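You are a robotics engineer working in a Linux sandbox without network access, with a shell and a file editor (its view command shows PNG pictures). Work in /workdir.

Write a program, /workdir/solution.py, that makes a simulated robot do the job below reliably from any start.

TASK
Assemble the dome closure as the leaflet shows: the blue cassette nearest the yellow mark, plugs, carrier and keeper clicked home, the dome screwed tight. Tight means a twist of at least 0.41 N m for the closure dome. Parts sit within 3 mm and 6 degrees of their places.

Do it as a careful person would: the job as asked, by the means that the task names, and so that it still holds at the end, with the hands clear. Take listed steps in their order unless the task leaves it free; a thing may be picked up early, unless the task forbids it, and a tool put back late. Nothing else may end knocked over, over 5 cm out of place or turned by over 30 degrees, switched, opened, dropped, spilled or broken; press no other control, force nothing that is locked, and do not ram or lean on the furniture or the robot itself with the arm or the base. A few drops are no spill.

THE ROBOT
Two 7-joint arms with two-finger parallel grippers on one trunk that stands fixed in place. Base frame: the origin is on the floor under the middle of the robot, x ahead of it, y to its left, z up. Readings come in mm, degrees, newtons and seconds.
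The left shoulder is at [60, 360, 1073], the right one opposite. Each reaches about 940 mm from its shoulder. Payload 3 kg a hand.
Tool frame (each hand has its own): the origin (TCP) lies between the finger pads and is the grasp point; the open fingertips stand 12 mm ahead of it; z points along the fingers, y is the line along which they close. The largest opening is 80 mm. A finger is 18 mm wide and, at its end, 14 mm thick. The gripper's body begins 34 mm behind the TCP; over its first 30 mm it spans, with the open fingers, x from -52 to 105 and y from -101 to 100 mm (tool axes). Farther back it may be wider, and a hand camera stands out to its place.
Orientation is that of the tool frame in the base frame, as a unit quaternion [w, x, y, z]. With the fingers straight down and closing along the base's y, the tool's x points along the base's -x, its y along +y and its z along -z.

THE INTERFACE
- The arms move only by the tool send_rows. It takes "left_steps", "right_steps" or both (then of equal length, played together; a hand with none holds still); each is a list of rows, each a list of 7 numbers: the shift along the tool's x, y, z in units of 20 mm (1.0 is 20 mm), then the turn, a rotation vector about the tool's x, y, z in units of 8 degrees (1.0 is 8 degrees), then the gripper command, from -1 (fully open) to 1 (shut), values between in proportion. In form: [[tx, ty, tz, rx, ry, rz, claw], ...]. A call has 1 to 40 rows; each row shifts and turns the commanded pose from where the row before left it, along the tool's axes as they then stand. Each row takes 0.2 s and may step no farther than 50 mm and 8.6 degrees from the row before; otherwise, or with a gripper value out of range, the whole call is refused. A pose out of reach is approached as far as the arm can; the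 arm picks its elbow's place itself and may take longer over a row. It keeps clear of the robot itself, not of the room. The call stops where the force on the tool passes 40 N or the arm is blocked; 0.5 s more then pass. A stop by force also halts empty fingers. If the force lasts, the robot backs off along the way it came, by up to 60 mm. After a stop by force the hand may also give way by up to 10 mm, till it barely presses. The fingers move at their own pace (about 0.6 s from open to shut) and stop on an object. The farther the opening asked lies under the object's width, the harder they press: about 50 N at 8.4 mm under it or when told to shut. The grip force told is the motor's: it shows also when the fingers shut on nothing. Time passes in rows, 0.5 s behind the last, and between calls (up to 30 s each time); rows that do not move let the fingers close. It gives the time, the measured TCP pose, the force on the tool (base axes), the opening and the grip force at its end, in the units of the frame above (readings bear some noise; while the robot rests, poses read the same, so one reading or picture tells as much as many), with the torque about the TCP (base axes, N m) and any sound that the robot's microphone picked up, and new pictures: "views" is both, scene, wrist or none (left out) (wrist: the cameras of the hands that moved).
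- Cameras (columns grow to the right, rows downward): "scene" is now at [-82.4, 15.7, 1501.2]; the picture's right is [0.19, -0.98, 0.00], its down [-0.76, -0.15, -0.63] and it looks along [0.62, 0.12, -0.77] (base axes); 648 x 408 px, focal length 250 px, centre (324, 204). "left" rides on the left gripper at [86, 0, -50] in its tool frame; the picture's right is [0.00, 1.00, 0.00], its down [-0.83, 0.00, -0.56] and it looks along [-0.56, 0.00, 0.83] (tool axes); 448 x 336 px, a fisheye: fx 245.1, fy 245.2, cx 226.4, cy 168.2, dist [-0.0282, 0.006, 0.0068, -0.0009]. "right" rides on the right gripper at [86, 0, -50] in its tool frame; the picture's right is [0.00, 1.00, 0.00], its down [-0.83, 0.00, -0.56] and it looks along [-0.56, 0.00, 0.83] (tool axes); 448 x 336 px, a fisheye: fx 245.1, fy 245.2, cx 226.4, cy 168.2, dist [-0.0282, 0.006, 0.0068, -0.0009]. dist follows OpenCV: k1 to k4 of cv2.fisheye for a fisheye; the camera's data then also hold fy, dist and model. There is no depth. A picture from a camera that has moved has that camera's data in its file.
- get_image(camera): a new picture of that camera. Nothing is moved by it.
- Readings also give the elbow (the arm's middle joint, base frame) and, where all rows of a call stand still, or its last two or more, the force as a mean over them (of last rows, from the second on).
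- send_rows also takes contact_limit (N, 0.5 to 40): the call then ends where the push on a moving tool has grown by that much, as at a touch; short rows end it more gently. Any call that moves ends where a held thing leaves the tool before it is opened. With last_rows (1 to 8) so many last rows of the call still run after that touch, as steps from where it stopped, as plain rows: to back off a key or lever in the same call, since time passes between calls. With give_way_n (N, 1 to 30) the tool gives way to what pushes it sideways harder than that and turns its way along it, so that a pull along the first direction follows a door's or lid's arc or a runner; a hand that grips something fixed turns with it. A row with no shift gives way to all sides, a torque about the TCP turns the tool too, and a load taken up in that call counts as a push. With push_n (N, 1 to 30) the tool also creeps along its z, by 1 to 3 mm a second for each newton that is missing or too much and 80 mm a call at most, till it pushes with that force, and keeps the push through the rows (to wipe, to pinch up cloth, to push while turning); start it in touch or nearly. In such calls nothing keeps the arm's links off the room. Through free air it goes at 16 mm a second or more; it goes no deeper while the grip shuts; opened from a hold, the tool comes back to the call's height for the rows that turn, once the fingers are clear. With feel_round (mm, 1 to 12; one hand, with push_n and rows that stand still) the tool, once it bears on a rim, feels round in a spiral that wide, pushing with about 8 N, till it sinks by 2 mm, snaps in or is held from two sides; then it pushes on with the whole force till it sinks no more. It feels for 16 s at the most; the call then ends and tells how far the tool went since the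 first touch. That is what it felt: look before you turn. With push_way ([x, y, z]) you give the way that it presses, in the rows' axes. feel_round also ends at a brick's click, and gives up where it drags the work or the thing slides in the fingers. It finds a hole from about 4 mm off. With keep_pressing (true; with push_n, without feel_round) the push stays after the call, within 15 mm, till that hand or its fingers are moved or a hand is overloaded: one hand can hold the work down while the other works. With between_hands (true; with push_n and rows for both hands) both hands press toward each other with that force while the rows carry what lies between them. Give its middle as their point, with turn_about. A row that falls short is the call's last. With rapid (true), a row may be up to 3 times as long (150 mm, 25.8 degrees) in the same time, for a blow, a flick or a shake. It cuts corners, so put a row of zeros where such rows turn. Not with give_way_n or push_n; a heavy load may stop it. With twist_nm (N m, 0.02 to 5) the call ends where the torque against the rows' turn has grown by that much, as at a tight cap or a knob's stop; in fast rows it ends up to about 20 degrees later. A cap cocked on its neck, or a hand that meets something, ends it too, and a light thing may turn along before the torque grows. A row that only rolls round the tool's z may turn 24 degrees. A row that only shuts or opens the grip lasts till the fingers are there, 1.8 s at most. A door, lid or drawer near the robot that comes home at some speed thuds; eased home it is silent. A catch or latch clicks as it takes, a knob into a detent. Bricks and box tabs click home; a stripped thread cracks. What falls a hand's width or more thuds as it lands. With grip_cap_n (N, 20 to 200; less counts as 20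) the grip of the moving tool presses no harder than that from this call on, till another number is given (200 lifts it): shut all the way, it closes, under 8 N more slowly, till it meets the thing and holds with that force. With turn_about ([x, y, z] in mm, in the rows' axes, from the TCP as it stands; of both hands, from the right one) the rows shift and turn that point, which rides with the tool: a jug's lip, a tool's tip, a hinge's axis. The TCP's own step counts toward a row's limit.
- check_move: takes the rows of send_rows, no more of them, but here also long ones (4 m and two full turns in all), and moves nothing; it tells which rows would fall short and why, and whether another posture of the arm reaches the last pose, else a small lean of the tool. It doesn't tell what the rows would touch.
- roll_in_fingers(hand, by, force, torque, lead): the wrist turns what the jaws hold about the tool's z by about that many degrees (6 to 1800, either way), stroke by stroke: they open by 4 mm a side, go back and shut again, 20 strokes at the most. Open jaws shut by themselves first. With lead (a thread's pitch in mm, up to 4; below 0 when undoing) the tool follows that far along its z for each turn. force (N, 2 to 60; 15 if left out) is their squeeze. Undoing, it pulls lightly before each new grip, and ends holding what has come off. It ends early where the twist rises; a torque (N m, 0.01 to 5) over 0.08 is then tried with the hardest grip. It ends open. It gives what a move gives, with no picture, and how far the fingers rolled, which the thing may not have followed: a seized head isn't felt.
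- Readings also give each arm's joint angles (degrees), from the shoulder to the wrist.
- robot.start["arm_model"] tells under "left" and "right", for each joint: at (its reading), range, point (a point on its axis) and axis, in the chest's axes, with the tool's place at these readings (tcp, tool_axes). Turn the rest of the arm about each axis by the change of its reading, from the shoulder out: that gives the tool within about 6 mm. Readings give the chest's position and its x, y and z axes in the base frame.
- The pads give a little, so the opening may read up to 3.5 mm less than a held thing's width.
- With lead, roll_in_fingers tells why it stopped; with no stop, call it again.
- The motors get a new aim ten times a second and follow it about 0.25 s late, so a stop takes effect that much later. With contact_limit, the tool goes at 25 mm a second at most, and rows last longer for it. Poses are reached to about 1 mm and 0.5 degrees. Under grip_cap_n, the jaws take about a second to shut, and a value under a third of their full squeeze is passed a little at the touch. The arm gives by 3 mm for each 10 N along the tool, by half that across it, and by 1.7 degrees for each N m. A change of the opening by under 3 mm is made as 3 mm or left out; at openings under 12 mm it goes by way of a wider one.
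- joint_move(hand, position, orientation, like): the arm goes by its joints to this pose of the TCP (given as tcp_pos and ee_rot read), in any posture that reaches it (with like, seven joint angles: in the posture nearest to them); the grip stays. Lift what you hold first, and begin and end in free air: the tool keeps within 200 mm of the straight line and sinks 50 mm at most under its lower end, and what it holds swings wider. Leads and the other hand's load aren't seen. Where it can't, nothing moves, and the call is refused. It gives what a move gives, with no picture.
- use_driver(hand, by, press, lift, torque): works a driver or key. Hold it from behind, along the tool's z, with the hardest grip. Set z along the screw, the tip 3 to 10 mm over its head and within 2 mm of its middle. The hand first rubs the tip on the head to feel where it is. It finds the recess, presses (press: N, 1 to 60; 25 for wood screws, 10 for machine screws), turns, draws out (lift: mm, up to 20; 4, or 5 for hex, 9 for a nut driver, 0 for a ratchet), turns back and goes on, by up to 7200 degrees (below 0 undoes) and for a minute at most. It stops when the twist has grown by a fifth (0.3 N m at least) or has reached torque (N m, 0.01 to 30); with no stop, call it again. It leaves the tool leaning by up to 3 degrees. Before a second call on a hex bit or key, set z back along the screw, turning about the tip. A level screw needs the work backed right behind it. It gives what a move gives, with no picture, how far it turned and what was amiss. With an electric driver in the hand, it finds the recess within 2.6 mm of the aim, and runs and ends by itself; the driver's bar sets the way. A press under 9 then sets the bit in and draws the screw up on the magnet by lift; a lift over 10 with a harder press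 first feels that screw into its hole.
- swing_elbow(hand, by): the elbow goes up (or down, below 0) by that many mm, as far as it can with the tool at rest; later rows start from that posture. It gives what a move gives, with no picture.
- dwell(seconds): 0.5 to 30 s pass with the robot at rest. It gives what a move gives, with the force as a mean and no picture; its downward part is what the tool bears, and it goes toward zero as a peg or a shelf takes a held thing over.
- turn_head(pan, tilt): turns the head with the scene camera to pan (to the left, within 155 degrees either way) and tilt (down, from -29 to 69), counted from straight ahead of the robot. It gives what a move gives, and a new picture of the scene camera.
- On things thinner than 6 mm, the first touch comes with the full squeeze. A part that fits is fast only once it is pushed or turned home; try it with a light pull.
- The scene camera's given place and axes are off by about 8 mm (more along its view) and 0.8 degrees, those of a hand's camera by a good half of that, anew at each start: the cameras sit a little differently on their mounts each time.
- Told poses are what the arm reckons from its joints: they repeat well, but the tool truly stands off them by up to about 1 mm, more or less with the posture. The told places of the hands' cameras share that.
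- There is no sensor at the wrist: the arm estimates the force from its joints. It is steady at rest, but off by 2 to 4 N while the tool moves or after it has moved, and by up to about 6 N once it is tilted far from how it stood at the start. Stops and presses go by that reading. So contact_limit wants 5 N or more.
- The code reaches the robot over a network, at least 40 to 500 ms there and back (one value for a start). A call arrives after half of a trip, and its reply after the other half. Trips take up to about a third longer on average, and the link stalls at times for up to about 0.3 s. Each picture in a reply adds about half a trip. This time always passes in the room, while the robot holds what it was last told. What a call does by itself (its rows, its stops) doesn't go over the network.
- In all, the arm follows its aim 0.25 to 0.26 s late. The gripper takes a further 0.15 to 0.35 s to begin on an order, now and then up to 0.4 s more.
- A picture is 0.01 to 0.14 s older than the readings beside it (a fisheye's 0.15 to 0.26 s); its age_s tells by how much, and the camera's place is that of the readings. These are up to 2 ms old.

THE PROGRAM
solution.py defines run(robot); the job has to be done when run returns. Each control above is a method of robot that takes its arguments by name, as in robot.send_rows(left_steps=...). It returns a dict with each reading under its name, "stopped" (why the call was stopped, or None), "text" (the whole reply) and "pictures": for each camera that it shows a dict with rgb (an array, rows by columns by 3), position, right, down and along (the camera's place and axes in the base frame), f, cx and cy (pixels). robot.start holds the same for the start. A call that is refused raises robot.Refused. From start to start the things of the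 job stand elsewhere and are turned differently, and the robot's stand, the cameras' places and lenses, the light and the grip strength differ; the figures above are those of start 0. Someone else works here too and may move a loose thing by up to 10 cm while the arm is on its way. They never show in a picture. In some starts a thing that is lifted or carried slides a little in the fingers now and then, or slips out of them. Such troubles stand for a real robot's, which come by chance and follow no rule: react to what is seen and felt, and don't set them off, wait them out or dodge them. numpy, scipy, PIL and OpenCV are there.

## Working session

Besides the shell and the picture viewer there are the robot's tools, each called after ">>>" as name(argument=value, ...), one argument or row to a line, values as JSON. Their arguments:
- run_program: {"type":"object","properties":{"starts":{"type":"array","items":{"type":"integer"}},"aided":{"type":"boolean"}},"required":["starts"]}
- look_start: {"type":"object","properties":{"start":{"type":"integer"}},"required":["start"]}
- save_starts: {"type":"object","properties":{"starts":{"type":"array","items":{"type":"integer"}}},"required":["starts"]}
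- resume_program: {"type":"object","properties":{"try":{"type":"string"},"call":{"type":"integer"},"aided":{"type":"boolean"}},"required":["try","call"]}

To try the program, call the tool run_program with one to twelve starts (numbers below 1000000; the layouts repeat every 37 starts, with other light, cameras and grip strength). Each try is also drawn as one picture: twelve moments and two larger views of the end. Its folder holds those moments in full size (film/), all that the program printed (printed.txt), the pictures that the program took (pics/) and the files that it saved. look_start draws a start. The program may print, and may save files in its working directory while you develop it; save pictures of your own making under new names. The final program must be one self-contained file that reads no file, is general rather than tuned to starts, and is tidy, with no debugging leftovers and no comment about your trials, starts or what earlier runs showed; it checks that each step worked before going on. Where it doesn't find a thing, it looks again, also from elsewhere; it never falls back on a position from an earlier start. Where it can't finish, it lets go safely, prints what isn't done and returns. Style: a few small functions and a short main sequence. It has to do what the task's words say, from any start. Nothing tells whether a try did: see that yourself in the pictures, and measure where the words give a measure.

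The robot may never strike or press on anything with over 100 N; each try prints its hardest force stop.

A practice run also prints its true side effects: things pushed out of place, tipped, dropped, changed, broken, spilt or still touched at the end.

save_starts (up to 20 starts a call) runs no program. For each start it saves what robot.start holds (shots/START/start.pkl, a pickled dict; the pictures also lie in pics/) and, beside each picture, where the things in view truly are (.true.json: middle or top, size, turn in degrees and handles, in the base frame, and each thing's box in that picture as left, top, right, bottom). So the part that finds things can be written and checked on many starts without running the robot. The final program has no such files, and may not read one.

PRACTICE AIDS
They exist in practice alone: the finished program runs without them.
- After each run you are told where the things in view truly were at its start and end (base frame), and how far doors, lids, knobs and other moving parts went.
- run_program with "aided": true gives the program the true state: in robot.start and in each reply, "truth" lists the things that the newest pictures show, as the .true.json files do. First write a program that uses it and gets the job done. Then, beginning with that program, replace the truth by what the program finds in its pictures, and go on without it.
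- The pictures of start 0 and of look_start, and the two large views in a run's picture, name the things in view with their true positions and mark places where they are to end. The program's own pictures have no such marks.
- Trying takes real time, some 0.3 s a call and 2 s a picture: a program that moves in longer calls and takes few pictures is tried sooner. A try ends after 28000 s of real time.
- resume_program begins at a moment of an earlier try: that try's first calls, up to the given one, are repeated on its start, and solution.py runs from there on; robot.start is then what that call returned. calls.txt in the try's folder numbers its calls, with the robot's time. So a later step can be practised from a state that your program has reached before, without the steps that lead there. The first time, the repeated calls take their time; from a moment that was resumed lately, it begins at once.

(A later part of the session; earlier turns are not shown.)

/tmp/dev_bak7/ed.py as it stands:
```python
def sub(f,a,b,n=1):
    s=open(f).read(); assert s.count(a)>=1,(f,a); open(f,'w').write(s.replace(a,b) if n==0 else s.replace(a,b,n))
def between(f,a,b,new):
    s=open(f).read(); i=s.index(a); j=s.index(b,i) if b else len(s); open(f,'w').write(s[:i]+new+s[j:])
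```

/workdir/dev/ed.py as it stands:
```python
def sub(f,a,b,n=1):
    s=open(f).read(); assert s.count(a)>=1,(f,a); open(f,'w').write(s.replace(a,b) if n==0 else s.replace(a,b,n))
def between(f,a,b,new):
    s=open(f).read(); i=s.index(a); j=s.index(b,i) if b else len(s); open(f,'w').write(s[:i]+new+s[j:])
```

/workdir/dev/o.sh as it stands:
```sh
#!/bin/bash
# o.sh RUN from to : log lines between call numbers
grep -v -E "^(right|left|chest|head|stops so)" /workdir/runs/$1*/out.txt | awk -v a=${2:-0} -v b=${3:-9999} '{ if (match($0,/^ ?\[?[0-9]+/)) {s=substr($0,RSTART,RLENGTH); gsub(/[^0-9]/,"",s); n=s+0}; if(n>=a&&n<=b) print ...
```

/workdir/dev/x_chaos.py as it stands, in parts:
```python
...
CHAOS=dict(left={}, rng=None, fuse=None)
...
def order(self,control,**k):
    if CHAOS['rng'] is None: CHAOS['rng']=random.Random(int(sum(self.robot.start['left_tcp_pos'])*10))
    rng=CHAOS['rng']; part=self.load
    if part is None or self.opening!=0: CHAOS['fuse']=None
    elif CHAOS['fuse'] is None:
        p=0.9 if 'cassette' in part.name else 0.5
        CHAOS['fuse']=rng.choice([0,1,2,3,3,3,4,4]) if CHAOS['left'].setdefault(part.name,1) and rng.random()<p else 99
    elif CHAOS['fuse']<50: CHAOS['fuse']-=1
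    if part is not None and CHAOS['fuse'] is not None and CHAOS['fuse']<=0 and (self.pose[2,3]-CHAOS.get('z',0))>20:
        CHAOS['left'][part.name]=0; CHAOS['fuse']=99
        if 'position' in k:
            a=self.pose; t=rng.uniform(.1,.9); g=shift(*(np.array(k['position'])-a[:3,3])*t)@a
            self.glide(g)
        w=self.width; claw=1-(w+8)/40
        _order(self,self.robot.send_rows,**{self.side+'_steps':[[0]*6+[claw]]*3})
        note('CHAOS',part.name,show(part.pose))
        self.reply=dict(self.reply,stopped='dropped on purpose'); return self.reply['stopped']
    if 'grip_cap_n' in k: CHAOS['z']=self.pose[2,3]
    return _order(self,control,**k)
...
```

>>> run_program(
  starts=[130,131,132,133,134,135],
  aided=true,
)

```text
start 130: the program ran to its end; ended at 2304 s after 1343 calls; force stops 0; side effects: none; picture: runs/041_start130/film.png
truly, at the start (base frame, mm): closure base middle [543.0, -271.0, 766.0], turned -74.0 degrees; blue splice cassette middle [586.0, -86.0, 788.0], turned -91.0 degrees; orange splice cassette middle [628.0, -87.0, 788.0], turned -91.0 degrees; green splice cassette middle [544.0, -85.0, 788.0], turned -91.0 degrees; sealing ring middle [417.0, -488.0, 744.0], turned 91.0 degrees; port plug middle [286.0, -288.0, 748.0], turned 51.0 degrees; port plug middle [598.0, -413.0, 748.0], turned 95.0 degrees; cassette carrier middle [360.0, -150.0, 755.0], turned -86.0 degrees; cassette keeper middle [304.0, -366.0, 747.0], turned -101.0 degrees; closure dome middle [582.0, -531.0, 787.0], turned 75.0 degrees; slotted stand middle [586.0, -86.0, 753.0], turned -91.0 degrees
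truly, at the end (base frame, mm): closure base middle [349.0, -181.0, 766.0], turned 0.0 degrees; blue splice cassette middle [540.0, -229.0, 743.0], turned -45.0 degrees; orange splice cassette middle [349.0, -181.0, 834.0], turned 0.0 degrees; green splice cassette middle [349.0, -172.0, 834.0], turned -180.0 degrees; sealing ring middle [349.0, -182.0, 768.0], turned -28.0 degrees; port plug middle [349.0, -210.0, 795.0], turned 30.0 degrees; port plug middle [349.0, -152.0, 795.0], turned 20.0 degrees; cassette carrier middle [349.0, -181.0, 818.0], turned 0.0 degrees; cassette keeper middle [304.0, -366.0, 747.0], turned -101.0 degrees; closure dome middle [582.0, -531.0, 787.0], turned 75.0 degrees
ring: the ring isn't where it was; trying again
second plug: dropped on purpose; trying again
carrier: dropped on purpose; trying again
green cassette: dropped on purpose; trying again
green cassette: the green cassette isn't held as it should be; trying again
blue cassette: dropped on purpose; trying again
blue cassette: the blue cassette isn't held as it should be; trying again
blue cassette: the blue cassette isn't held as it should be; trying again
blue cassette: the blue cassette isn't seen in the fingers as it was taken; trying again
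Stopped: blue cassette FAILED [('blue splice cassette', [540.0, -229.0, 743.0], 90)]. Not done: the blue casse

start 131: the program crashed; ended at 150 s after 81 calls; force stops 0; side effects: none; picture: runs/041_start131/film.png
truly, at the start (base frame, mm): closure base middle [641.0, 44.0, 766.0], turned 32.0 degrees; blue splice cassette middle [662.0, 215.0, 788.0], turned -87.0 degrees; orange splice cassette middle [704.0, 218.0, 788.0], turned -87.0 degrees; green splice cassette middle [621.0, 213.0, 788.0], turned -87.0 degrees; sealing ring middle [521.0, -267.0, 744.0], turned -28.0 degrees; port plug middle [568.0, -90.0, 748.0], turned 71.0 degrees; port plug middle [556.0, 242.0, 748.0], turned 90.0 degrees; cassette carrier middle [443.0, 125.0, 755.0], turned 146.0 degrees; cassette keeper middle [437.0, -78.0, 747.0], turned -26.0 degrees; closure dome middle [689.0, -167.0, 787.0], turned -152.0 degrees; slotted stand middle [662.0, 215.0, 753.0], turned -87.0 degrees
truly, at the end (base frame, mm): closure base middle [641.0, 44.0, 766.0], turned 32.0 degrees; blue splice cassette middle [662.0, 215.0, 788.0], turned -87.0 degrees; orange splice cassette middle [704.0, 218.0, 788.0], turned -87.0 degrees; green splice cassette middle [621.0, 213.0, 788.0], turned -87.0 degrees; sealing ring middle [521.0, -267.0, 744.0], turned -28.0 degrees; port plug middle [568.0, -90.0, 748.0], turned 71.0 degrees; port plug middle [556.0, 242.0, 748.0], turned 90.0 degrees; cassette carrier middle [443.0, 125.0, 755.0], turned 146.0 degrees; cassette keeper middle [437.0, -78.0, 747.0], turned -26.0 degrees; closure dome middle [689.0, -167.0, 787.0], turned -152.0 degrees; leaflet middle [925.0, -25.0, 873.0], turned -95.0 degrees

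Traceback (most recent call last):
  File "solution.py", line 1704, in run
    try: _run(Spy(robot))
         ~~~~^^^^^^^^^^^^
  File "solution.py", line 1593, in run
    persist(bench, advance, part)
    ~~~~~~~^^^^^^^^^^^^^^^^^^^^^^
  File "solution.py", line 1694, in persist
    try: _persist(bench,step,part)
         ~~~~~~~~^^^^^^^^^^^^^^^^^
  File "solution.py", line 1472, in persist
    if step(bench, part):
       ~~~~^^^^^^^^^^^^^
  File "solution.py", line 1444, in advance
    home = carry(bench, part, lifted(seat, part.kind.drop))
  File "solution.py", line 1432, in carry
    take(bench, move.pick, part)
    ~~~~^^^^^^^^^^^^^^^^^^^^^^^^
  File "solution.py", line 1228, in take
    check_load(arm, arm.look())
                    ~~~~~~~~^^
  File "solution.py", line 571, in look
    return View(self.reply["pictures"][self.side], self.pose @ self.mount, [(fingers(round(self.width)), self.pose)])
                ~~~~~~~~~~~~~~~~~~~~~~^^^^^^^^^^^
KeyError: 'right'

start 132: the program crashed; ended at 554 s after 303 calls; force stops 0; side effects: none; picture: runs/041_start132/film.png
truly, at the start (base frame, mm): closure base middle [577.0, 5.0, 766.0], turned -90.0 degrees; blue splice cassette middle [614.0, 191.0, 788.0], turned -111.0 degrees; orange splice cassette middle [653.0, 177.0, 788.0], turned -111.0 degrees; green splice cassette middle [575.0, 206.0, 788.0], turned -111.0 degrees; sealing ring middle [550.0, -191.0, 744.0], turned 31.0 degrees; port plug middle [384.0, 148.0, 748.0], turned 106.0 degrees; port plug middle [465.0, 183.0, 748.0], turned 96.0 degrees; cassette carrier middle [699.0, -41.0, 755.0], turned -66.0 degrees; cassette keeper middle [410.0, 66.0, 747.0], turned 120.0 degrees; closure dome middle [707.0, -228.0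, 787.0], turned 3.0 degrees; slotted stand middle [614.0, 191.0, 753.0], turned -111.0 degrees; leaflet middle [862.0, 22.0, 873.0], turned -90.0 degrees
truly, at the end (base frame, mm): closure base middle [577.0, 4.0, 766.0], turned -89.0 degrees; blue splice cassette middle [614.0, 191.0, 788.0], turned -111.0 degrees; orange splice cassette middle [653.0, 177.0, 788.0], turned -111.0 degrees; green splice cassette middle [575.0, 206.0, 788.0], turned -111.0 degrees; sealing ring middle [578.0, 4.0, 768.0], turned 101.0 degrees; port plug middle [606.0, 5.0, 795.0], turned -82.0 degrees; port plug middle [548.0, 4.0, 795.0], turned 81.0 degrees; cassette carrier middle [698.0, -42.0, 755.0], turned -66.0 degrees; cassette keeper middle [410.0, 66.0, 747.0], turned 120.0 degrees; closure dome middle [707.0, -228.0, 787.0], turned 3.0 degrees; leaflet middle [862.0, 22.0, 873.0], turned -90.0 degrees; slotted stand middle [614.0, 191.0, 753.0], turned -111.0 degrees
second plug: dropped on purpose; trying again

Traceback (most recent call last):
  File "solution.py", line 1704, in run
    try: _run(Spy(robot))
         ~~~~^^^^^^^^^^^^
  File "solution.py", line 1593, in run
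    persist(bench, advance, part)
    ~~~~~~~^^^^^^^^^^^^^^^^^^^^^^
  File "solution.py", line 1694, in persist
    try: _persist(bench,step,part)
         ~~~~~~~~^^^^^^^^^^^^^^^^^
  File "solution.py", line 1472, in persist
    if step(bench, part):
       ~~~~^^^^^^^^^^^^^
  File "solution.py", line 1444, in advance
    home = carry(bench, part, lifted(seat, part.kind.drop))
  File "solution.py", line 1431, in carry
    return restage(bench, move, part)
  File "solution.py", line 1251, in restage
    take(bench, move.pick, part)
    ~~~~^^^^^^^^^^^^^^^^^^^^^^^^
  File "solution.py", line 1228, in take
    check_load(arm, arm.look())
                    ~~~~~~~~^^
  File "solution.py", line 571, in look
    return View(self.reply["pictures"][self.side], self.pose @ self.mount, [(fingers(round(self.width)), self.pose)])
                ~~~~~~~~~~~~~~~~~~~~~~^^^^^^^^^^^
KeyError: 'right'

start 133: the program crashed; ended at 534 s after 306 calls; force stops 0; side effects: none; picture: runs/041_start133/film.png
truly, at the start (base frame, mm): closure base middle [549.0, 68.0, 766.0], turned 5.0 degrees; blue splice cassette middle [535.0, 217.0, 788.0], turned -62.0 degrees; orange splice cassette middle [572.0, 236.0, 788.0], turned -62.0 degrees; green splice cassette middle [498.0, 197.0, 788.0], turned -62.0 degrees; sealing ring middle [400.0, -188.0, 744.0], turned 71.0 degrees; port plug middle [370.0, 22.0, 748.0], turned -79.0 degrees; port plug middle [613.0, -228.0, 748.0], turned 108.0 degrees; cassette carrier middle [407.0, 189.0, 755.0], turned 96.0 degrees; cassette keeper middle [309.0, 58.0, 747.0], turned 49.0 degrees; closure dome middle [590.0, -96.0, 787.0], turned -13.0 degrees; slotted stand middle [535.0, 217.0, 753.0], turned -62.0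 degrees; leaflet middle [812.0, 71.0, 873.0], turned -105.0 degrees
truly, at the end (base frame, mm): closure base middle [548.0, 69.0, 766.0], turned 5.0 degrees; blue splice cassette middle [535.0, 217.0, 788.0], turned -62.0 degrees; orange splice cassette middle [572.0, 236.0, 788.0], turned -62.0 degrees; green splice cassette middle [498.0, 197.0, 788.0], turned -62.0 degrees; sealing ring middle [548.0, 69.0, 768.0], turned -66.0 degrees; port plug middle [399.0, 65.0, 748.0], turned -9.0 degrees; port plug middle [546.0, 98.0, 796.0], turned -48.0 degrees; cassette carrier middle [407.0, 189.0, 755.0], turned 96.0 degrees; cassette keeper middle [309.0, 58.0, 747.0], turned 49.0 degrees; closure dome middle [590.0, -96.0, 787.0], turned -13.0 degrees; slotted stand middle [535.0, 217.0, 753.0], turned -62.0 degrees; leaflet middle [812.0, 71.0, 873.0], turned -105.0 degrees
ring: dropped on purpose; trying again
second plug: stopped (left hand): the held thing left the tool; the commanded pose is now the measured one; tr

Traceback (most recent call last):
  File "solution.py", line 1704, in run
    try: _run(Spy(robot))
         ~~~~^^^^^^^^^^^^
  File "solution.py", line 1593, in run
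    persist(bench, advance, part)
    ~~~~~~~^^^^^^^^^^^^^^^^^^^^^^
  File "solution.py", line 1694, in persist
    try: _persist(bench,step,part)
         ~~~~~~~~^^^^^^^^^^^^^^^^^
  File "solution.py", line 1472, in persist
    if step(bench, part):
       ~~~~^^^^^^^^^^^^^
  File "solution.py", line 1444, in advance
    home = carry(bench, part, lifted(seat, part.kind.drop))
  File "solution.py", line 1432, in carry
    take(bench, move.pick, part)
    ~~~~^^^^^^^^^^^^^^^^^^^^^^^^
  File "solution.py", line 1228, in take
    check_load(arm, arm.look())
                    ~~~~~~~~^^
  File "solution.py", line 571, in look
    return View(self.reply["pictures"][self.side], self.pose @ self.mount, [(fingers(round(self.width)), self.pose)])
                ~~~~~~~~~~~~~~~~~~~~~~^^^^^^^^^^^
KeyError: 'left'

start 134: the program crashed; ended at 866 s after 512 calls; force stops 1, the hardest at 40 N; side effects: none; picture: runs/041_start134/film.png
truly, at the start (base frame, mm): closure base middle [594.0, 64.0, 766.0], turned -133.0 degrees; blue splice cassette middle [535.0, 227.0, 788.0], turned -73.0 degrees; orange splice cassette middle [575.0, 239.0, 788.0], turned -73.0 degrees; green splice cassette middle [494.0, 214.0, 788.0], turned -73.0 degrees; sealing ring middle [725.0, -190.0, 744.0], turned -137.0 degrees; port plug middle [674.0, 24.0, 748.0], turned -112.0 degrees; port plug middle [749.0, 85.0, 748.0], turned 124.0 degrees; cassette carrier middle [429.0, 128.0, 755.0], turned 158.0 degrees; cassette keeper middle [427.0, -12.0, 747.0], turned -59.0 degrees; closure dome middle [810.0, -40.0, 787.0], turned 34.0 degrees; slotted stand middle [535.0, 227.0, 753.0], turned -73.0 degrees; leaflet middle [819.0, 285.0, 873.0], turned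 -42.0 degrees
truly, at the end (base frame, mm): closure base middle [595.0, 64.0, 766.0], turned -131.0 degrees; blue splice cassette middle [535.0, 227.0, 788.0], turned -73.0 degrees; orange splice cassette middle [575.0, 239.0, 788.0], turned -73.0 degrees; green splice cassette middle [494.0, 214.0, 788.0], turned -73.0 degrees; sealing ring middle [595.0, 65.0, 768.0], turned -149.0 degrees; port plug middle [617.0, 45.0, 795.0], turned 110.0 degrees; port plug middle [573.0, 84.0, 795.0], turned -16.0 degrees; cassette carrier middle [591.0, -99.0, 755.0], turned -45.0 degrees; cassette keeper middle [427.0, -12.0, 747.0], turned -59.0 degrees; closure dome middle [810.0, -40.0, 787.0], turned 34.0 degrees; slotted stand middle [535.0, 227.0, 753.0], turned -73.0 degrees
first plug: dropped on purpose; trying again
second plug: dropped on purpose; trying again
second plug: the second plug isn't where it was; trying again
second plug: stopped in row 5 (right hand): the held thing left the tool; the commanded pose is now the measur

Traceback (most recent call last):
  File "solution.py", line 1704, in run
    try: _run(Spy(robot))
         ~~~~^^^^^^^^^^^^
  File "solution.py", line 1593, in run
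    persist(bench, advance, part)
    ~~~~~~~^^^^^^^^^^^^^^^^^^^^^^
  File "solution.py", line 1694, in persist
    try: _persist(bench,step,part)
         ~~~~~~~~^^^^^^^^^^^^^^^^^
  File "solution.py", line 1472, in persist
    if step(bench, part):
       ~~~~^^^^^^^^^^^^^
  File "solution.py", line 1444, in advance
    home = carry(bench, part, lifted(seat, part.kind.drop))
  File "solution.py", line 1432, in carry
    take(bench, move.pick, part)
    ~~~~^^^^^^^^^^^^^^^^^^^^^^^^
  File "solution.py", line 1228, in take
    check_load(arm, arm.look())
                    ~~~~~~~~^^
  File "solution.py", line 571, in look
    return View(self.reply["pictures"][self.side], self.pose @ self.mount, [(fingers(round(self.width)), self.pose)])
                ~~~~~~~~~~~~~~~~~~~~~~^^^^^^^^^^^
KeyError: 'right'

start 135: the program crashed; ended at 802 s after 440 calls; force stops 0; side effects: none; picture: runs/041_start135/film.png
truly, at the start (base frame, mm): closure base middle [676.0, 169.0, 766.0], turned 28.0 degrees; blue splice cassette middle [542.0, 252.0, 788.0], turned -61.0 degrees; orange splice cassette middle [579.0, 272.0, 788.0], turned -61.0 degrees; green splice cassette middle [505.0, 232.0, 788.0], turned -61.0 degrees; sealing ring middle [786.0, -134.0, 744.0], turned 38.0 degrees; port plug middle [697.0, 41.0, 748.0], turned -119.0 degrees; port plug middle [748.0, -30.0, 748.0], turned 46.0 degrees; cassette carrier middle [572.0, -52.0, 755.0], turned 52.0 degrees; cassette keeper middle [774.0, 81.0, 747.0], turned 65.0 degrees; closure dome middle [893.0, -17.0, 787.0], turned -126.0 degrees; slotted stand middle [542.0, 252.0, 753.0], turned -61.0 degrees
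truly, at the end (base frame, mm): closure base middle [677.0, 167.0, 766.0], turned 30.0 degrees; blue splice cassette middle [542.0, 252.0, 788.0], turned -61.0 degrees; orange splice cassette middle [579.0, 272.0, 788.0], turned -61.0 degrees; green splice cassette middle [505.0, 232.0, 788.0], turned -61.0 degrees; sealing ring middle [677.0, 167.0, 768.0], turned 69.0 degrees; port plug middle [691.0, 142.0, 795.0], turned -86.0 degrees; cassette carrier middle [677.0, 167.0, 818.0], turned -151.0 degrees; cassette keeper middle [774.0, 81.0, 747.0], turned 65.0 degrees; closure dome middle [893.0, -17.0, 787.0], turned -126.0 degrees; slotted stand middle [542.0, 252.0, 753.0], turned -61.0 degrees; leaflet middle [857.0, 355.0, 873.0], turned -38.0 degrees
second plug: stopped (right hand): the held thing left the tool; the commanded pose is now the measured one; t
second plug: dropped on purpose; trying again

Traceback (most recent call last):
  File "solution.py", line 1704, in run
    try: _run(Spy(robot))
         ~~~~^^^^^^^^^^^^
  File "solution.py", line 1593, in run
    persist(bench, advance, part)
    ~~~~~~~^^^^^^^^^^^^^^^^^^^^^^
  File "solution.py", line 1694, in persist
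    try: _persist(bench,step,part)
         ~~~~~~~~^^^^^^^^^^^^^^^^^
  File "solution.py", line 1472, in persist
    if step(bench, part):
       ~~~~^^^^^^^^^^^^^
  File "solution.py", line 1444, in advance
    home = carry(bench, part, lifted(seat, part.kind.drop))
  File "solution.py", line 1432, in carry
    take(bench, move.pick, part)
    ~~~~^^^^^^^^^^^^^^^^^^^^^^^^
  File "solution.py", line 1228, in take
    check_load(arm, arm.look())
                    ~~~~~~~~^^
  File "solution.py", line 571, in look
    return View(self.reply["pictures"][self.side], self.pose @ self.mount, [(fingers(round(self.width)), self.pose)])
                ~~~~~~~~~~~~~~~~~~~~~~^^^^^^^^^^^
KeyError: 'left'
```

```bash
cd /workdir/dev; python - <<'E'
from ed import *
sub('x_chaos.py',"if part is not None and CHAOS['fuse'] is not None","if 'views' not in k and part is not None and CHAOS['fuse'] is not None")
E
grep -n "CHAOS\|again\|fallen\|DRAG\|ROOM\|SLIDE\|PLAN" ../runs/041_start130/out.txt | sed -E 's/ +/ /g' | cut -c1-170
```

```text
12: 67 PLAN ring right [0] 1.2 direct
14:ring: the ring isn't where it was; trying again
19: 93 PLAN ring right [0] 1.1 direct
32: 126 PLAN first plug right [5] 3.9 [ 417.6 -252.4 748. 100.8 41.8 -100.8]
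38: 150 PLAN first plug right [0] 2.8 direct
54: 196 PLAN second plug left [8] 3.6 [ 417.6 -252.4 748. 100.8 41.8 -100.8]
60: 220 PLAN second plug right [0] 2.4 direct
66: 246 CHAOS second plug [ 431.9 -253.7 812.7 100.8 27.4 -90.4]
67:second plug: dropped on purpose; trying again
73: 298 second plug fallen c0.67 13/33 q0.66 n442 [ 432.2 -253.2 748.2 100.6 42. -100.6] E[1. 0. 0.]
74: 298 PLAN second plug right [0] 3.4 direct
91: 344 PLAN carrier left [2] 2.3 [ 443.8 -140. 755. 69.3 -69.3 -69.3]
98: 378 PLAN carrier left [0] 3.0 direct
103: 395 CHAOS carrier [ 477.2 -144.8 813.2 64.1 -53.8 -17.3]
104:carrier: dropped on purpose; trying again
109: 437 carrier fallen c0.34 13/33 q0.63 n997 [ 474.1 -153.7 755.7 -33.3 -107.7 107.7] E[-0. -1. 1.]
110: 437 PLAN carrier right [10] 2.3 [ 433.9 -163.9 755. 41.8 -100.8 -100.8]
116: 463 PLAN carrier right [0] 0.9 direct
132: 500 PLAN green cassette right [0] 0.6 direct
137: 516 CHAOS green cassette [ 546.3 -169.4 853.4 -0.5 -0.2 -91.6]
138:green cassette: dropped on purpose; trying again
143: 556 green cassette fallen c0.47 14/33 q0.65 n509 [ 545.3 -169.1 739.1 0.6 0.8 88.2] E[-0. 0. -1.]
144: 556 PLAN green cassette left [0] 2.0 [ 438.2 -140. 742.1 35.2 -35.2 -84.9]
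147:green cassette: the green cassette isn't held as it should be; trying again
152: 633 green cassette fallen c0.63 29/33 q0.78 n513 [ 350.2 -127.6 743.2 -71.7 65.3 -65.3] E[-0. 0. 0.]
153: 633 PLAN green cassette right [2] 1.8 direct
168: 672 PLAN orange cassette right [0] 0.8 direct
183: 703 PLAN blue cassette right [0] 0.8 direct
188: 718 CHAOS blue cassette [ 581.1 -105.6 808.7 -0.2 -0.4 -91.6]
189:blue cassette: dropped on purpose; trying again
194: 771 blue cassette fallen c0.77 30/33 q0.74 n483 [ 493.6 -125.5 747.4 -49.1 85.8 -73.9] E[ 0. -0. -0.]
195: 771 PLAN blue cassette left [2] 2.5 [ 438.2 -140. 742.1 35.2 -35.2 -84.9]
198:blue cassette: the blue cassette isn't held as it should be; trying again
203: 839 blue cassette fallen c0.73 28/33 q0.65 n512 [ 497.3 -131.5 747.9 -41.6 90.2 -74.7] E[ 1. -2. 1.]
204: 839 PLAN blue cassette left [2] 3.3 [ 438.2 -140. 742.1 35.2 -35.2 -84.9]
207:blue cassette: the blue cassette isn't held as it should be; trying again
212: 900 blue cassette fallen c0.79 22/33 q0.78 n510 [ 504.7 -126.2 749.6 -45.6 97.2 -88.1] E[ 1. 0. -0.]
213: 900 ROOM base
214: 900 SLIDE right [ 542.8 -272. 740. 0. -0. -73.5] [ 350. -180. 740. 0. 0. -0.]
219: 946 blue cassette fallen c0.81 4/33 q0.81 n510 [ 504.9 -126.5 749.9 -45.5 97.3 -87.9] E[ 1. 0. -0.]
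220: 946 PLAN blue cassette right [2] 2.7 [ 578.2 -220. 742.1 35.2 -35.2 -84.9]
225:blue cassette: the blue cassette isn't seen in the fingers as it was taken; trying again
230: 1032 blue cassette fallen c0.72 13/33 q0.84 n491 [ 577. -192.6 741.5 -40.1 -102.2 102.2] E[-0. 0. -2.]
231: 1032 PLAN blue cassette right [3] 2.6 [ 578.2 -220. 742.1 35.2 -35.2 -84.9]
237: 1067 PLAN blue cassette right [3] 4.3 [ 578.2 -220. 742.1 35.2 -35.2 -84.9]
243: 1092 PLAN blue cassette right [3] 6.1 [ 578.2 -220. 742.1 35.2 -35.2 -84.9]
249: 1120 PLAN blue cassette right [3] 8.2 [ 578.2 -220. 742.1 35.2 -35.2 -84.9]
255: 1144 PLAN blue cassette right [3] 10.0 [ 578.2 -220. 742.1 35.2 -35.2 -84.9]
261: 1184 PLAN blue cassette right [3] 12.1 [ 578.2 -220. 742.1 35.2 -35.2 -84.9]
267: 1221 PLAN blue cassette right [3] 13.9 [ 578.2 -220. 742.1 35.2 -35.2 -84.9]
273: 1257 PLAN blue cassette left [3] 2.6 [ 570. -200. 742.1 42.6 -17.7 -42.6]
279: 1286 PLAN blue cassette left [2] 5.7 [ 578.2 -220. 742.1 35.2 -35.2 -84.9]
285: 1316 PLAN blue cassette left [3] 6.6 [ 570. -200. 742.1 42.6 -17.7 -42.6]
```

```bash
cd /workdir/dev; for s in 133 134 135; do echo == $s; grep -B7 -A3 "left the tool; the" ../runs/041_start$s/out.txt | grep -v "^\[.*TROUBLE" | sed -E 's/ +/ /g' | cut -c1-150; done
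```

```text
== 133
 223 second plug found q0.68 n149 [ 0.8 0.7 0. -1.9 0. -0. ] E[-0. -0. -0.]
 223 PLAN second plug left [0] 1.7 direct
 230 CURVED left [ 300.3 659.7 1129.9 0.2 -180. -0. ] [363.1 67.8 791.8 109.2 -94.1 45.2]
 239 second plug tracked q0.73 n144 [ 0.4 0.8 -0. -1.7 -0. -0. ] E[ 0. 0. -0.]
 242 second plug tracked q0.71 n148 [ 0.1 0.4 0.2 -0.3 0. -0. ] E[0. 1. 0.]
 245 second plug held q0.76 n93 [-0. -0.3 -0. 0.1 0. -0.1] E[ 0. 1. -0.]
 245 second plug loose q0.76 n93 [-0.8 -0.3 0.3 0.1 1.1 -0.1] E[ 0. 1. -1.]
second plug: stopped (left hand): the held thing left the tool; the commanded pose is now the measured one; trying again
 250 CURVED left [ 392. 65.9 870.4 86.4 -120.3 54.9] [ 300. 660. 1130. 0. 180. 0.]
 266 base found q0.62 n787 [ 0.5 0.1 -0.2 0. -0. 0.9] E[-0. -1. 0.]
== 134
 364 base found q0.63 n806 [-0.2 3.3 -0.9 -0.1 -0. 0.3] E[-0. 2. -0.]
 369 second plug found q0.76 n142 [49.8 -7. -0. -2.7 0. -0. ] E[ 1. 1. -0.]
 369 PLAN second plug right [0] 1.3 direct
 377 second plug tracked q0.69 n144 [-1. -0.4 0.1 -0.6 -0. -0. ] E[-0. 1. -0.]
 380 second plug tracked q0.57 n149 [ 0.1 0.1 -0.1 0.3 -0. -0. ] E[-0. 1. -0.]
second plug: stopped in row 5 (right hand): the held thing left the tool; the commanded pose is now the measured one; trying again
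 401 base found q0.55 n768 [ 0.3 -3. 0. 0. 0. -0.3] E[ 0. -1. -0.]
== 135
[174] push30 [662.9 187.2 807.2] F[-10. -3. 28.] w14.6 heard: snap
 182 second plug found q0.82 n131 [-0.6 -0.8 0. 1. 0. 0. ] E[ 0. 0. -0.]
 182 PLAN second plug right [0] 1.2 direct
 191 second plug tracked q0.70 n144 [-0.1 -0.1 0. 0.6 -0. -0. ] E[-0. 0. -0.]
 194 second plug tracked q0.76 n149 [ 0. -0.2 0.3 0.3 0. -0. ] E[-0. 0. 0.]
 197 second plug held q0.77 n94 [-0. 0.2 -0.1 -0.1 0.1 0.1] E[ 0. -1. 1.]
 197 second plug loose q0.78 n94 [-0.8 0.2 0.3 -0.1 1.3 0.1] E[ 0. -1. 0.]
second plug: stopped (right hand): the held thing left the tool; the commanded pose is now the measured one; trying again
 221 base found q0.68 n788 [-0.8 -0.5 -0. 0. -0. 1.3] E[ 0. -0. 0.]
 248 second plug found q0.85 n443 [ 20.1 2. -65.9 40.7 -18.9 -0.1] E[ 0. -0. -0.]
 248 second plug fallen c0.69 11/33 q0.85 n442 [733.6 67.3 748. 63.8 -72.6 63.8] E[ 0. -0. -0.]
```

```bash
cd /workdir/dev; ./o.sh 041_start130 556 600 | head -14; ./o.sh 041_start130 771 800 | head; ./o.sh 041_start130 839 870 | head -8;  ./o.sh 041_start130 946 990 | head -12; cat pv.py cl.py
```

```text
 556 green cassette found q0.53 n511 [-0.2 0.1 -113.4 0.3 0.4 -1.8] E[-0. -0. -0.]
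 556 green cassette fallen c0.47 14/33 q0.65 n509 [545.3 -169.1 739.1 0.6 0.8 88.2] E[-0. 0. -1.]
 556 PLAN green cassette left [0] 2.0 [438.2 -140. 742.1 35.2 -35.2 -84.9]
 573 green cassette tracked q0.73 n171 [-0.5 -0. -0.1 0. 0. 0.5] E[-1. -0. -1.]
 576 green cassette tracked q0.73 n171 [-0.6 -0.2 0.6 -0. 0. 0.1] E[-1. -0. -1.]
green cassette: the green cassette isn't held as it should be; trying again
[579] TROUBLE [552.7 -169.6 858.4] F[1. 0. -3.] w6.0 
[579] TROUBLE [299.9 -659.7 1130.1] F[-1. 1. 1.] w80.0 
 771 blue cassette found q0.47 n429 [-12.9 -43.5 -65.7 89. -12.8 -13.2] E[-1. 1. -5.]
 771 blue cassette fallen c0.77 30/33 q0.74 n483 [493.6 -125.5 747.4 -49.1 85.8 -73.9] E[0. -0. -0.]
 771 PLAN blue cassette left [2] 2.5 [438.2 -140. 742.1 35.2 -35.2 -84.9]
 778 blue cassette tracked q0.81 n171 [-0.5 -0.4 -0.6 -0. -0.1 0. ] E[0. -0. -1.]
 781 blue cassette tracked q0.77 n148 [-0.7 -0.3 -0.1 0. 0.1 0. ] E[-1. -1. -1.]
blue cassette: the blue cassette isn't held as it should be; trying again
[784] TROUBLE [493.5 -123.1 806.3] F[0. -1. -1.] w0.0 
[784] TROUBLE [300.3 -660. 1130.3] F[-2. -0. -1.] w80.0 
 839 blue cassette found q0.40 n460 [2.2 -6.4 -48.8 -0.5 0.3 -12.3] E[0. 2. -4.]
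 839 blue cassette fallen c0.73 28/33 q0.65 n512 [497.3 -131.5 747.9 -41.6 90.2 -74.7] E[1. -2. 1.]
 839 PLAN blue cassette left [2] 3.3 [438.2 -140. 742.1 35.2 -35.2 -84.9]
 846 blue cassette tracked q0.67 n171 [-0.5 0.7 0.4 -0.1 -0.3 -0. ] E[0. -1. 1.]
 849 blue cassette tracked q0.61 n148 [-0.2 -0.1 0.6 0.1 0.2 -0. ] E[0. -1. 2.]
blue cassette: the blue cassette isn't held as it should be; trying again
[853] TROUBLE [495.5 -131.7 807.7] F[-2. 0. -2.] w0.0 
[853] TROUBLE [300.1 -660.1 1129.1] F[-1. -2. -0.] w80.0 
 946 blue cassette found q0.78 n510 [0.3 -0.2 0. 0. 0.1 0. ] E[1. 0. -0.]
 946 blue cassette fallen c0.81 4/33 q0.81 n510 [504.9 -126.5 749.9 -45.5 97.3 -87.9] E[1. 0. -0.]
 946 PLAN blue cassette right [2] 2.7 [578.2 -220. 742.1 35.2 -35.2 -84.9]
 955 blue cassette tracked q0.84 n135 [-0.1 -0.2 -0.2 0. 0.1 0. ] E[1. -0. -0.]
 958 blue cassette tracked q0.84 n110 [0.2 0.1 -0. -0. -0.1 -0. ] E[1. -0. -0.]
 961 blue cassette held q0.32 n102 [-0. 0.3 -0. -0.1 -0.1 -0.1] E[-1. -1. -0.]
 961 blue cassette loose q0.30 n102 [-0.3 0.3 0.7 -0.1 -0.7 -0. ] E[-1. -1. -1.]
blue cassette: the blue cassette isn't seen in the fingers as it was taken; trying again
[961] TROUBLE [300.6 659.7 1129.8] F[-1. 0. 0.] w10.9 
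[961] TROUBLE [570.5 -169.4 805.3] F[-3. -2. -0.] w47.9 
 987 base found q0.61 n881 [-0.6 1.1 -0.1 -0. 0. 0.1] E[-0. 0. -0.]
# pv.py RUN calls... : pictures with the believed things drawn in
exec(open('/workdir/dev/rp.py').read())
L,start,N=run_of(sys.argv[1]); ims=[]
for c in map(int,sys.argv[2:]):
    b=bench_at(start,N,c); v,a=view_at(b,L,c); im=cv2.resize(v.lens['rgb'][...,::-1].copy(),None,fx=1.5,fy=1.5,interpolation=cv2.INTER_CUBIC); im=(255*(im/255.)**0.75).astype(np.uint8)
    for t in b.things:
        if t.pose is not None and t is not b.leaflet:
            for p in v.toward(t).edges(t.shape,t.pose)[1][::2]: cv2.circle(im,tuple(np.int32((p+.5)*1.5)),0,(0,255,0),-1)
    im=im[::-1,::-1].copy(); cv2.putText(im,str(c),(5,20),0,.7,(0,0,255),2); ims.append(im)
tile(ims,1400)
# cl.py RUN from to : calls
exec(open('/workdir/dev/rp.py').read())
L,start,N=run_of(sys.argv[1])
for c in range(int(sys.argv[2]),int(sys.argv[3])+1):
    n,k,r=L[c-1]; s='left' if 'left_steps' in k else 'right' if 'right_steps' in k else k.get('hand','left')
    T=np.eye(4); T[:3,:3]=Rotation.from_quat(np.roll(r[s+'_ee_rot'],-1)).as_matrix()
    print(c,n[:5],s[0],len(k.get(s+'_steps',[])),np.int32(r[s+'_tcp_pos']),'z',T[:3,2].round(1),'F',np.int32(r[s+'_contact_force']),'w',r[s+'_width'],{a:b for a,b in k.items() if a in('contact_limit','push_n','by')} or '',(r['stopped'] or '')[:70].replace('stopped in ',''),r.get('heard') or '', np.int32(r[s+'_joint angles']) if len(sys.argv)>4 else '')
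```

```bash
cd /workdir/dev; export OMP_NUM_THREADS=1; python cl.py 041_start130 572 580; python cl.py 041_start130 778 784; python pv.py 041_start130 576 579 781 784 958 961
```

```text
572 send_ l 1 [ 553 -168  863] z [-0. -0. -1.] F [ 0  1 -3] w 63.8    
573 send_ l 1 [ 553 -168  863] z [-0. -0. -1.] F [ 0  1 -3] w 63.8    
574 send_ l 3 [ 551 -168  837] z [-0. -0. -1.] F [ 1  2 -1] w 63.8 {'contact_limit': 15}   
575 send_ l 5 [ 552 -169  813] z [-0. -0. -1.] F [0 1 0] w 63.8 {'contact_limit': 12}   
576 send_ l 1 [ 551 -169  813] z [-0. -0. -1.] F [0 1 0] w 63.8    
577 send_ l 1 [ 552 -169  814] z [-0. -0. -1.] F [-1  1  1] w 6.0    
578 send_ l 5 [ 552 -169  858] z [-0. -0. -1.] F [ 1  0 -3] w 6.0    
579 send_ l 1 [ 552 -169  858] z [-0. -0. -1.] F [ 1  0 -3] w 6.0    
580 send_ l 1 [ 552 -169  858] z [-0. -0. -1.] F [ 1  0 -2] w 6.0    
778 send_ l 1 [ 457 -118  795] z [ 0.7 -0.1 -0.7] F [ 0  0 -2] w 64.0    
779 send_ l 3 [ 476 -120  777] z [ 0.7 -0.1 -0.7] F [-1  1 -2] w 64.0 {'contact_limit': 15}   
780 send_ l 5 [ 492 -123  760] z [ 0.7 -0.1 -0.7] F [-1  0  0] w 64.0 {'contact_limit': 12}   
781 send_ l 1 [ 492 -123  761] z [ 0.7 -0.1 -0.7] F [-1  0  0] w 64.0    
782 send_ l 1 [ 492 -123  761] z [ 0.7 -0.1 -0.7] F [-1  0 -1] w 0.0    
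783 send_ l 5 [ 493 -123  806] z [ 0.7 -0.1 -0.7] F [ 0  0 -3] w 0.0    
784 send_ l 1 [ 493 -123  806] z [ 0.7 -0.1 -0.7] F [ 0 -1 -1] w 0.0    
```

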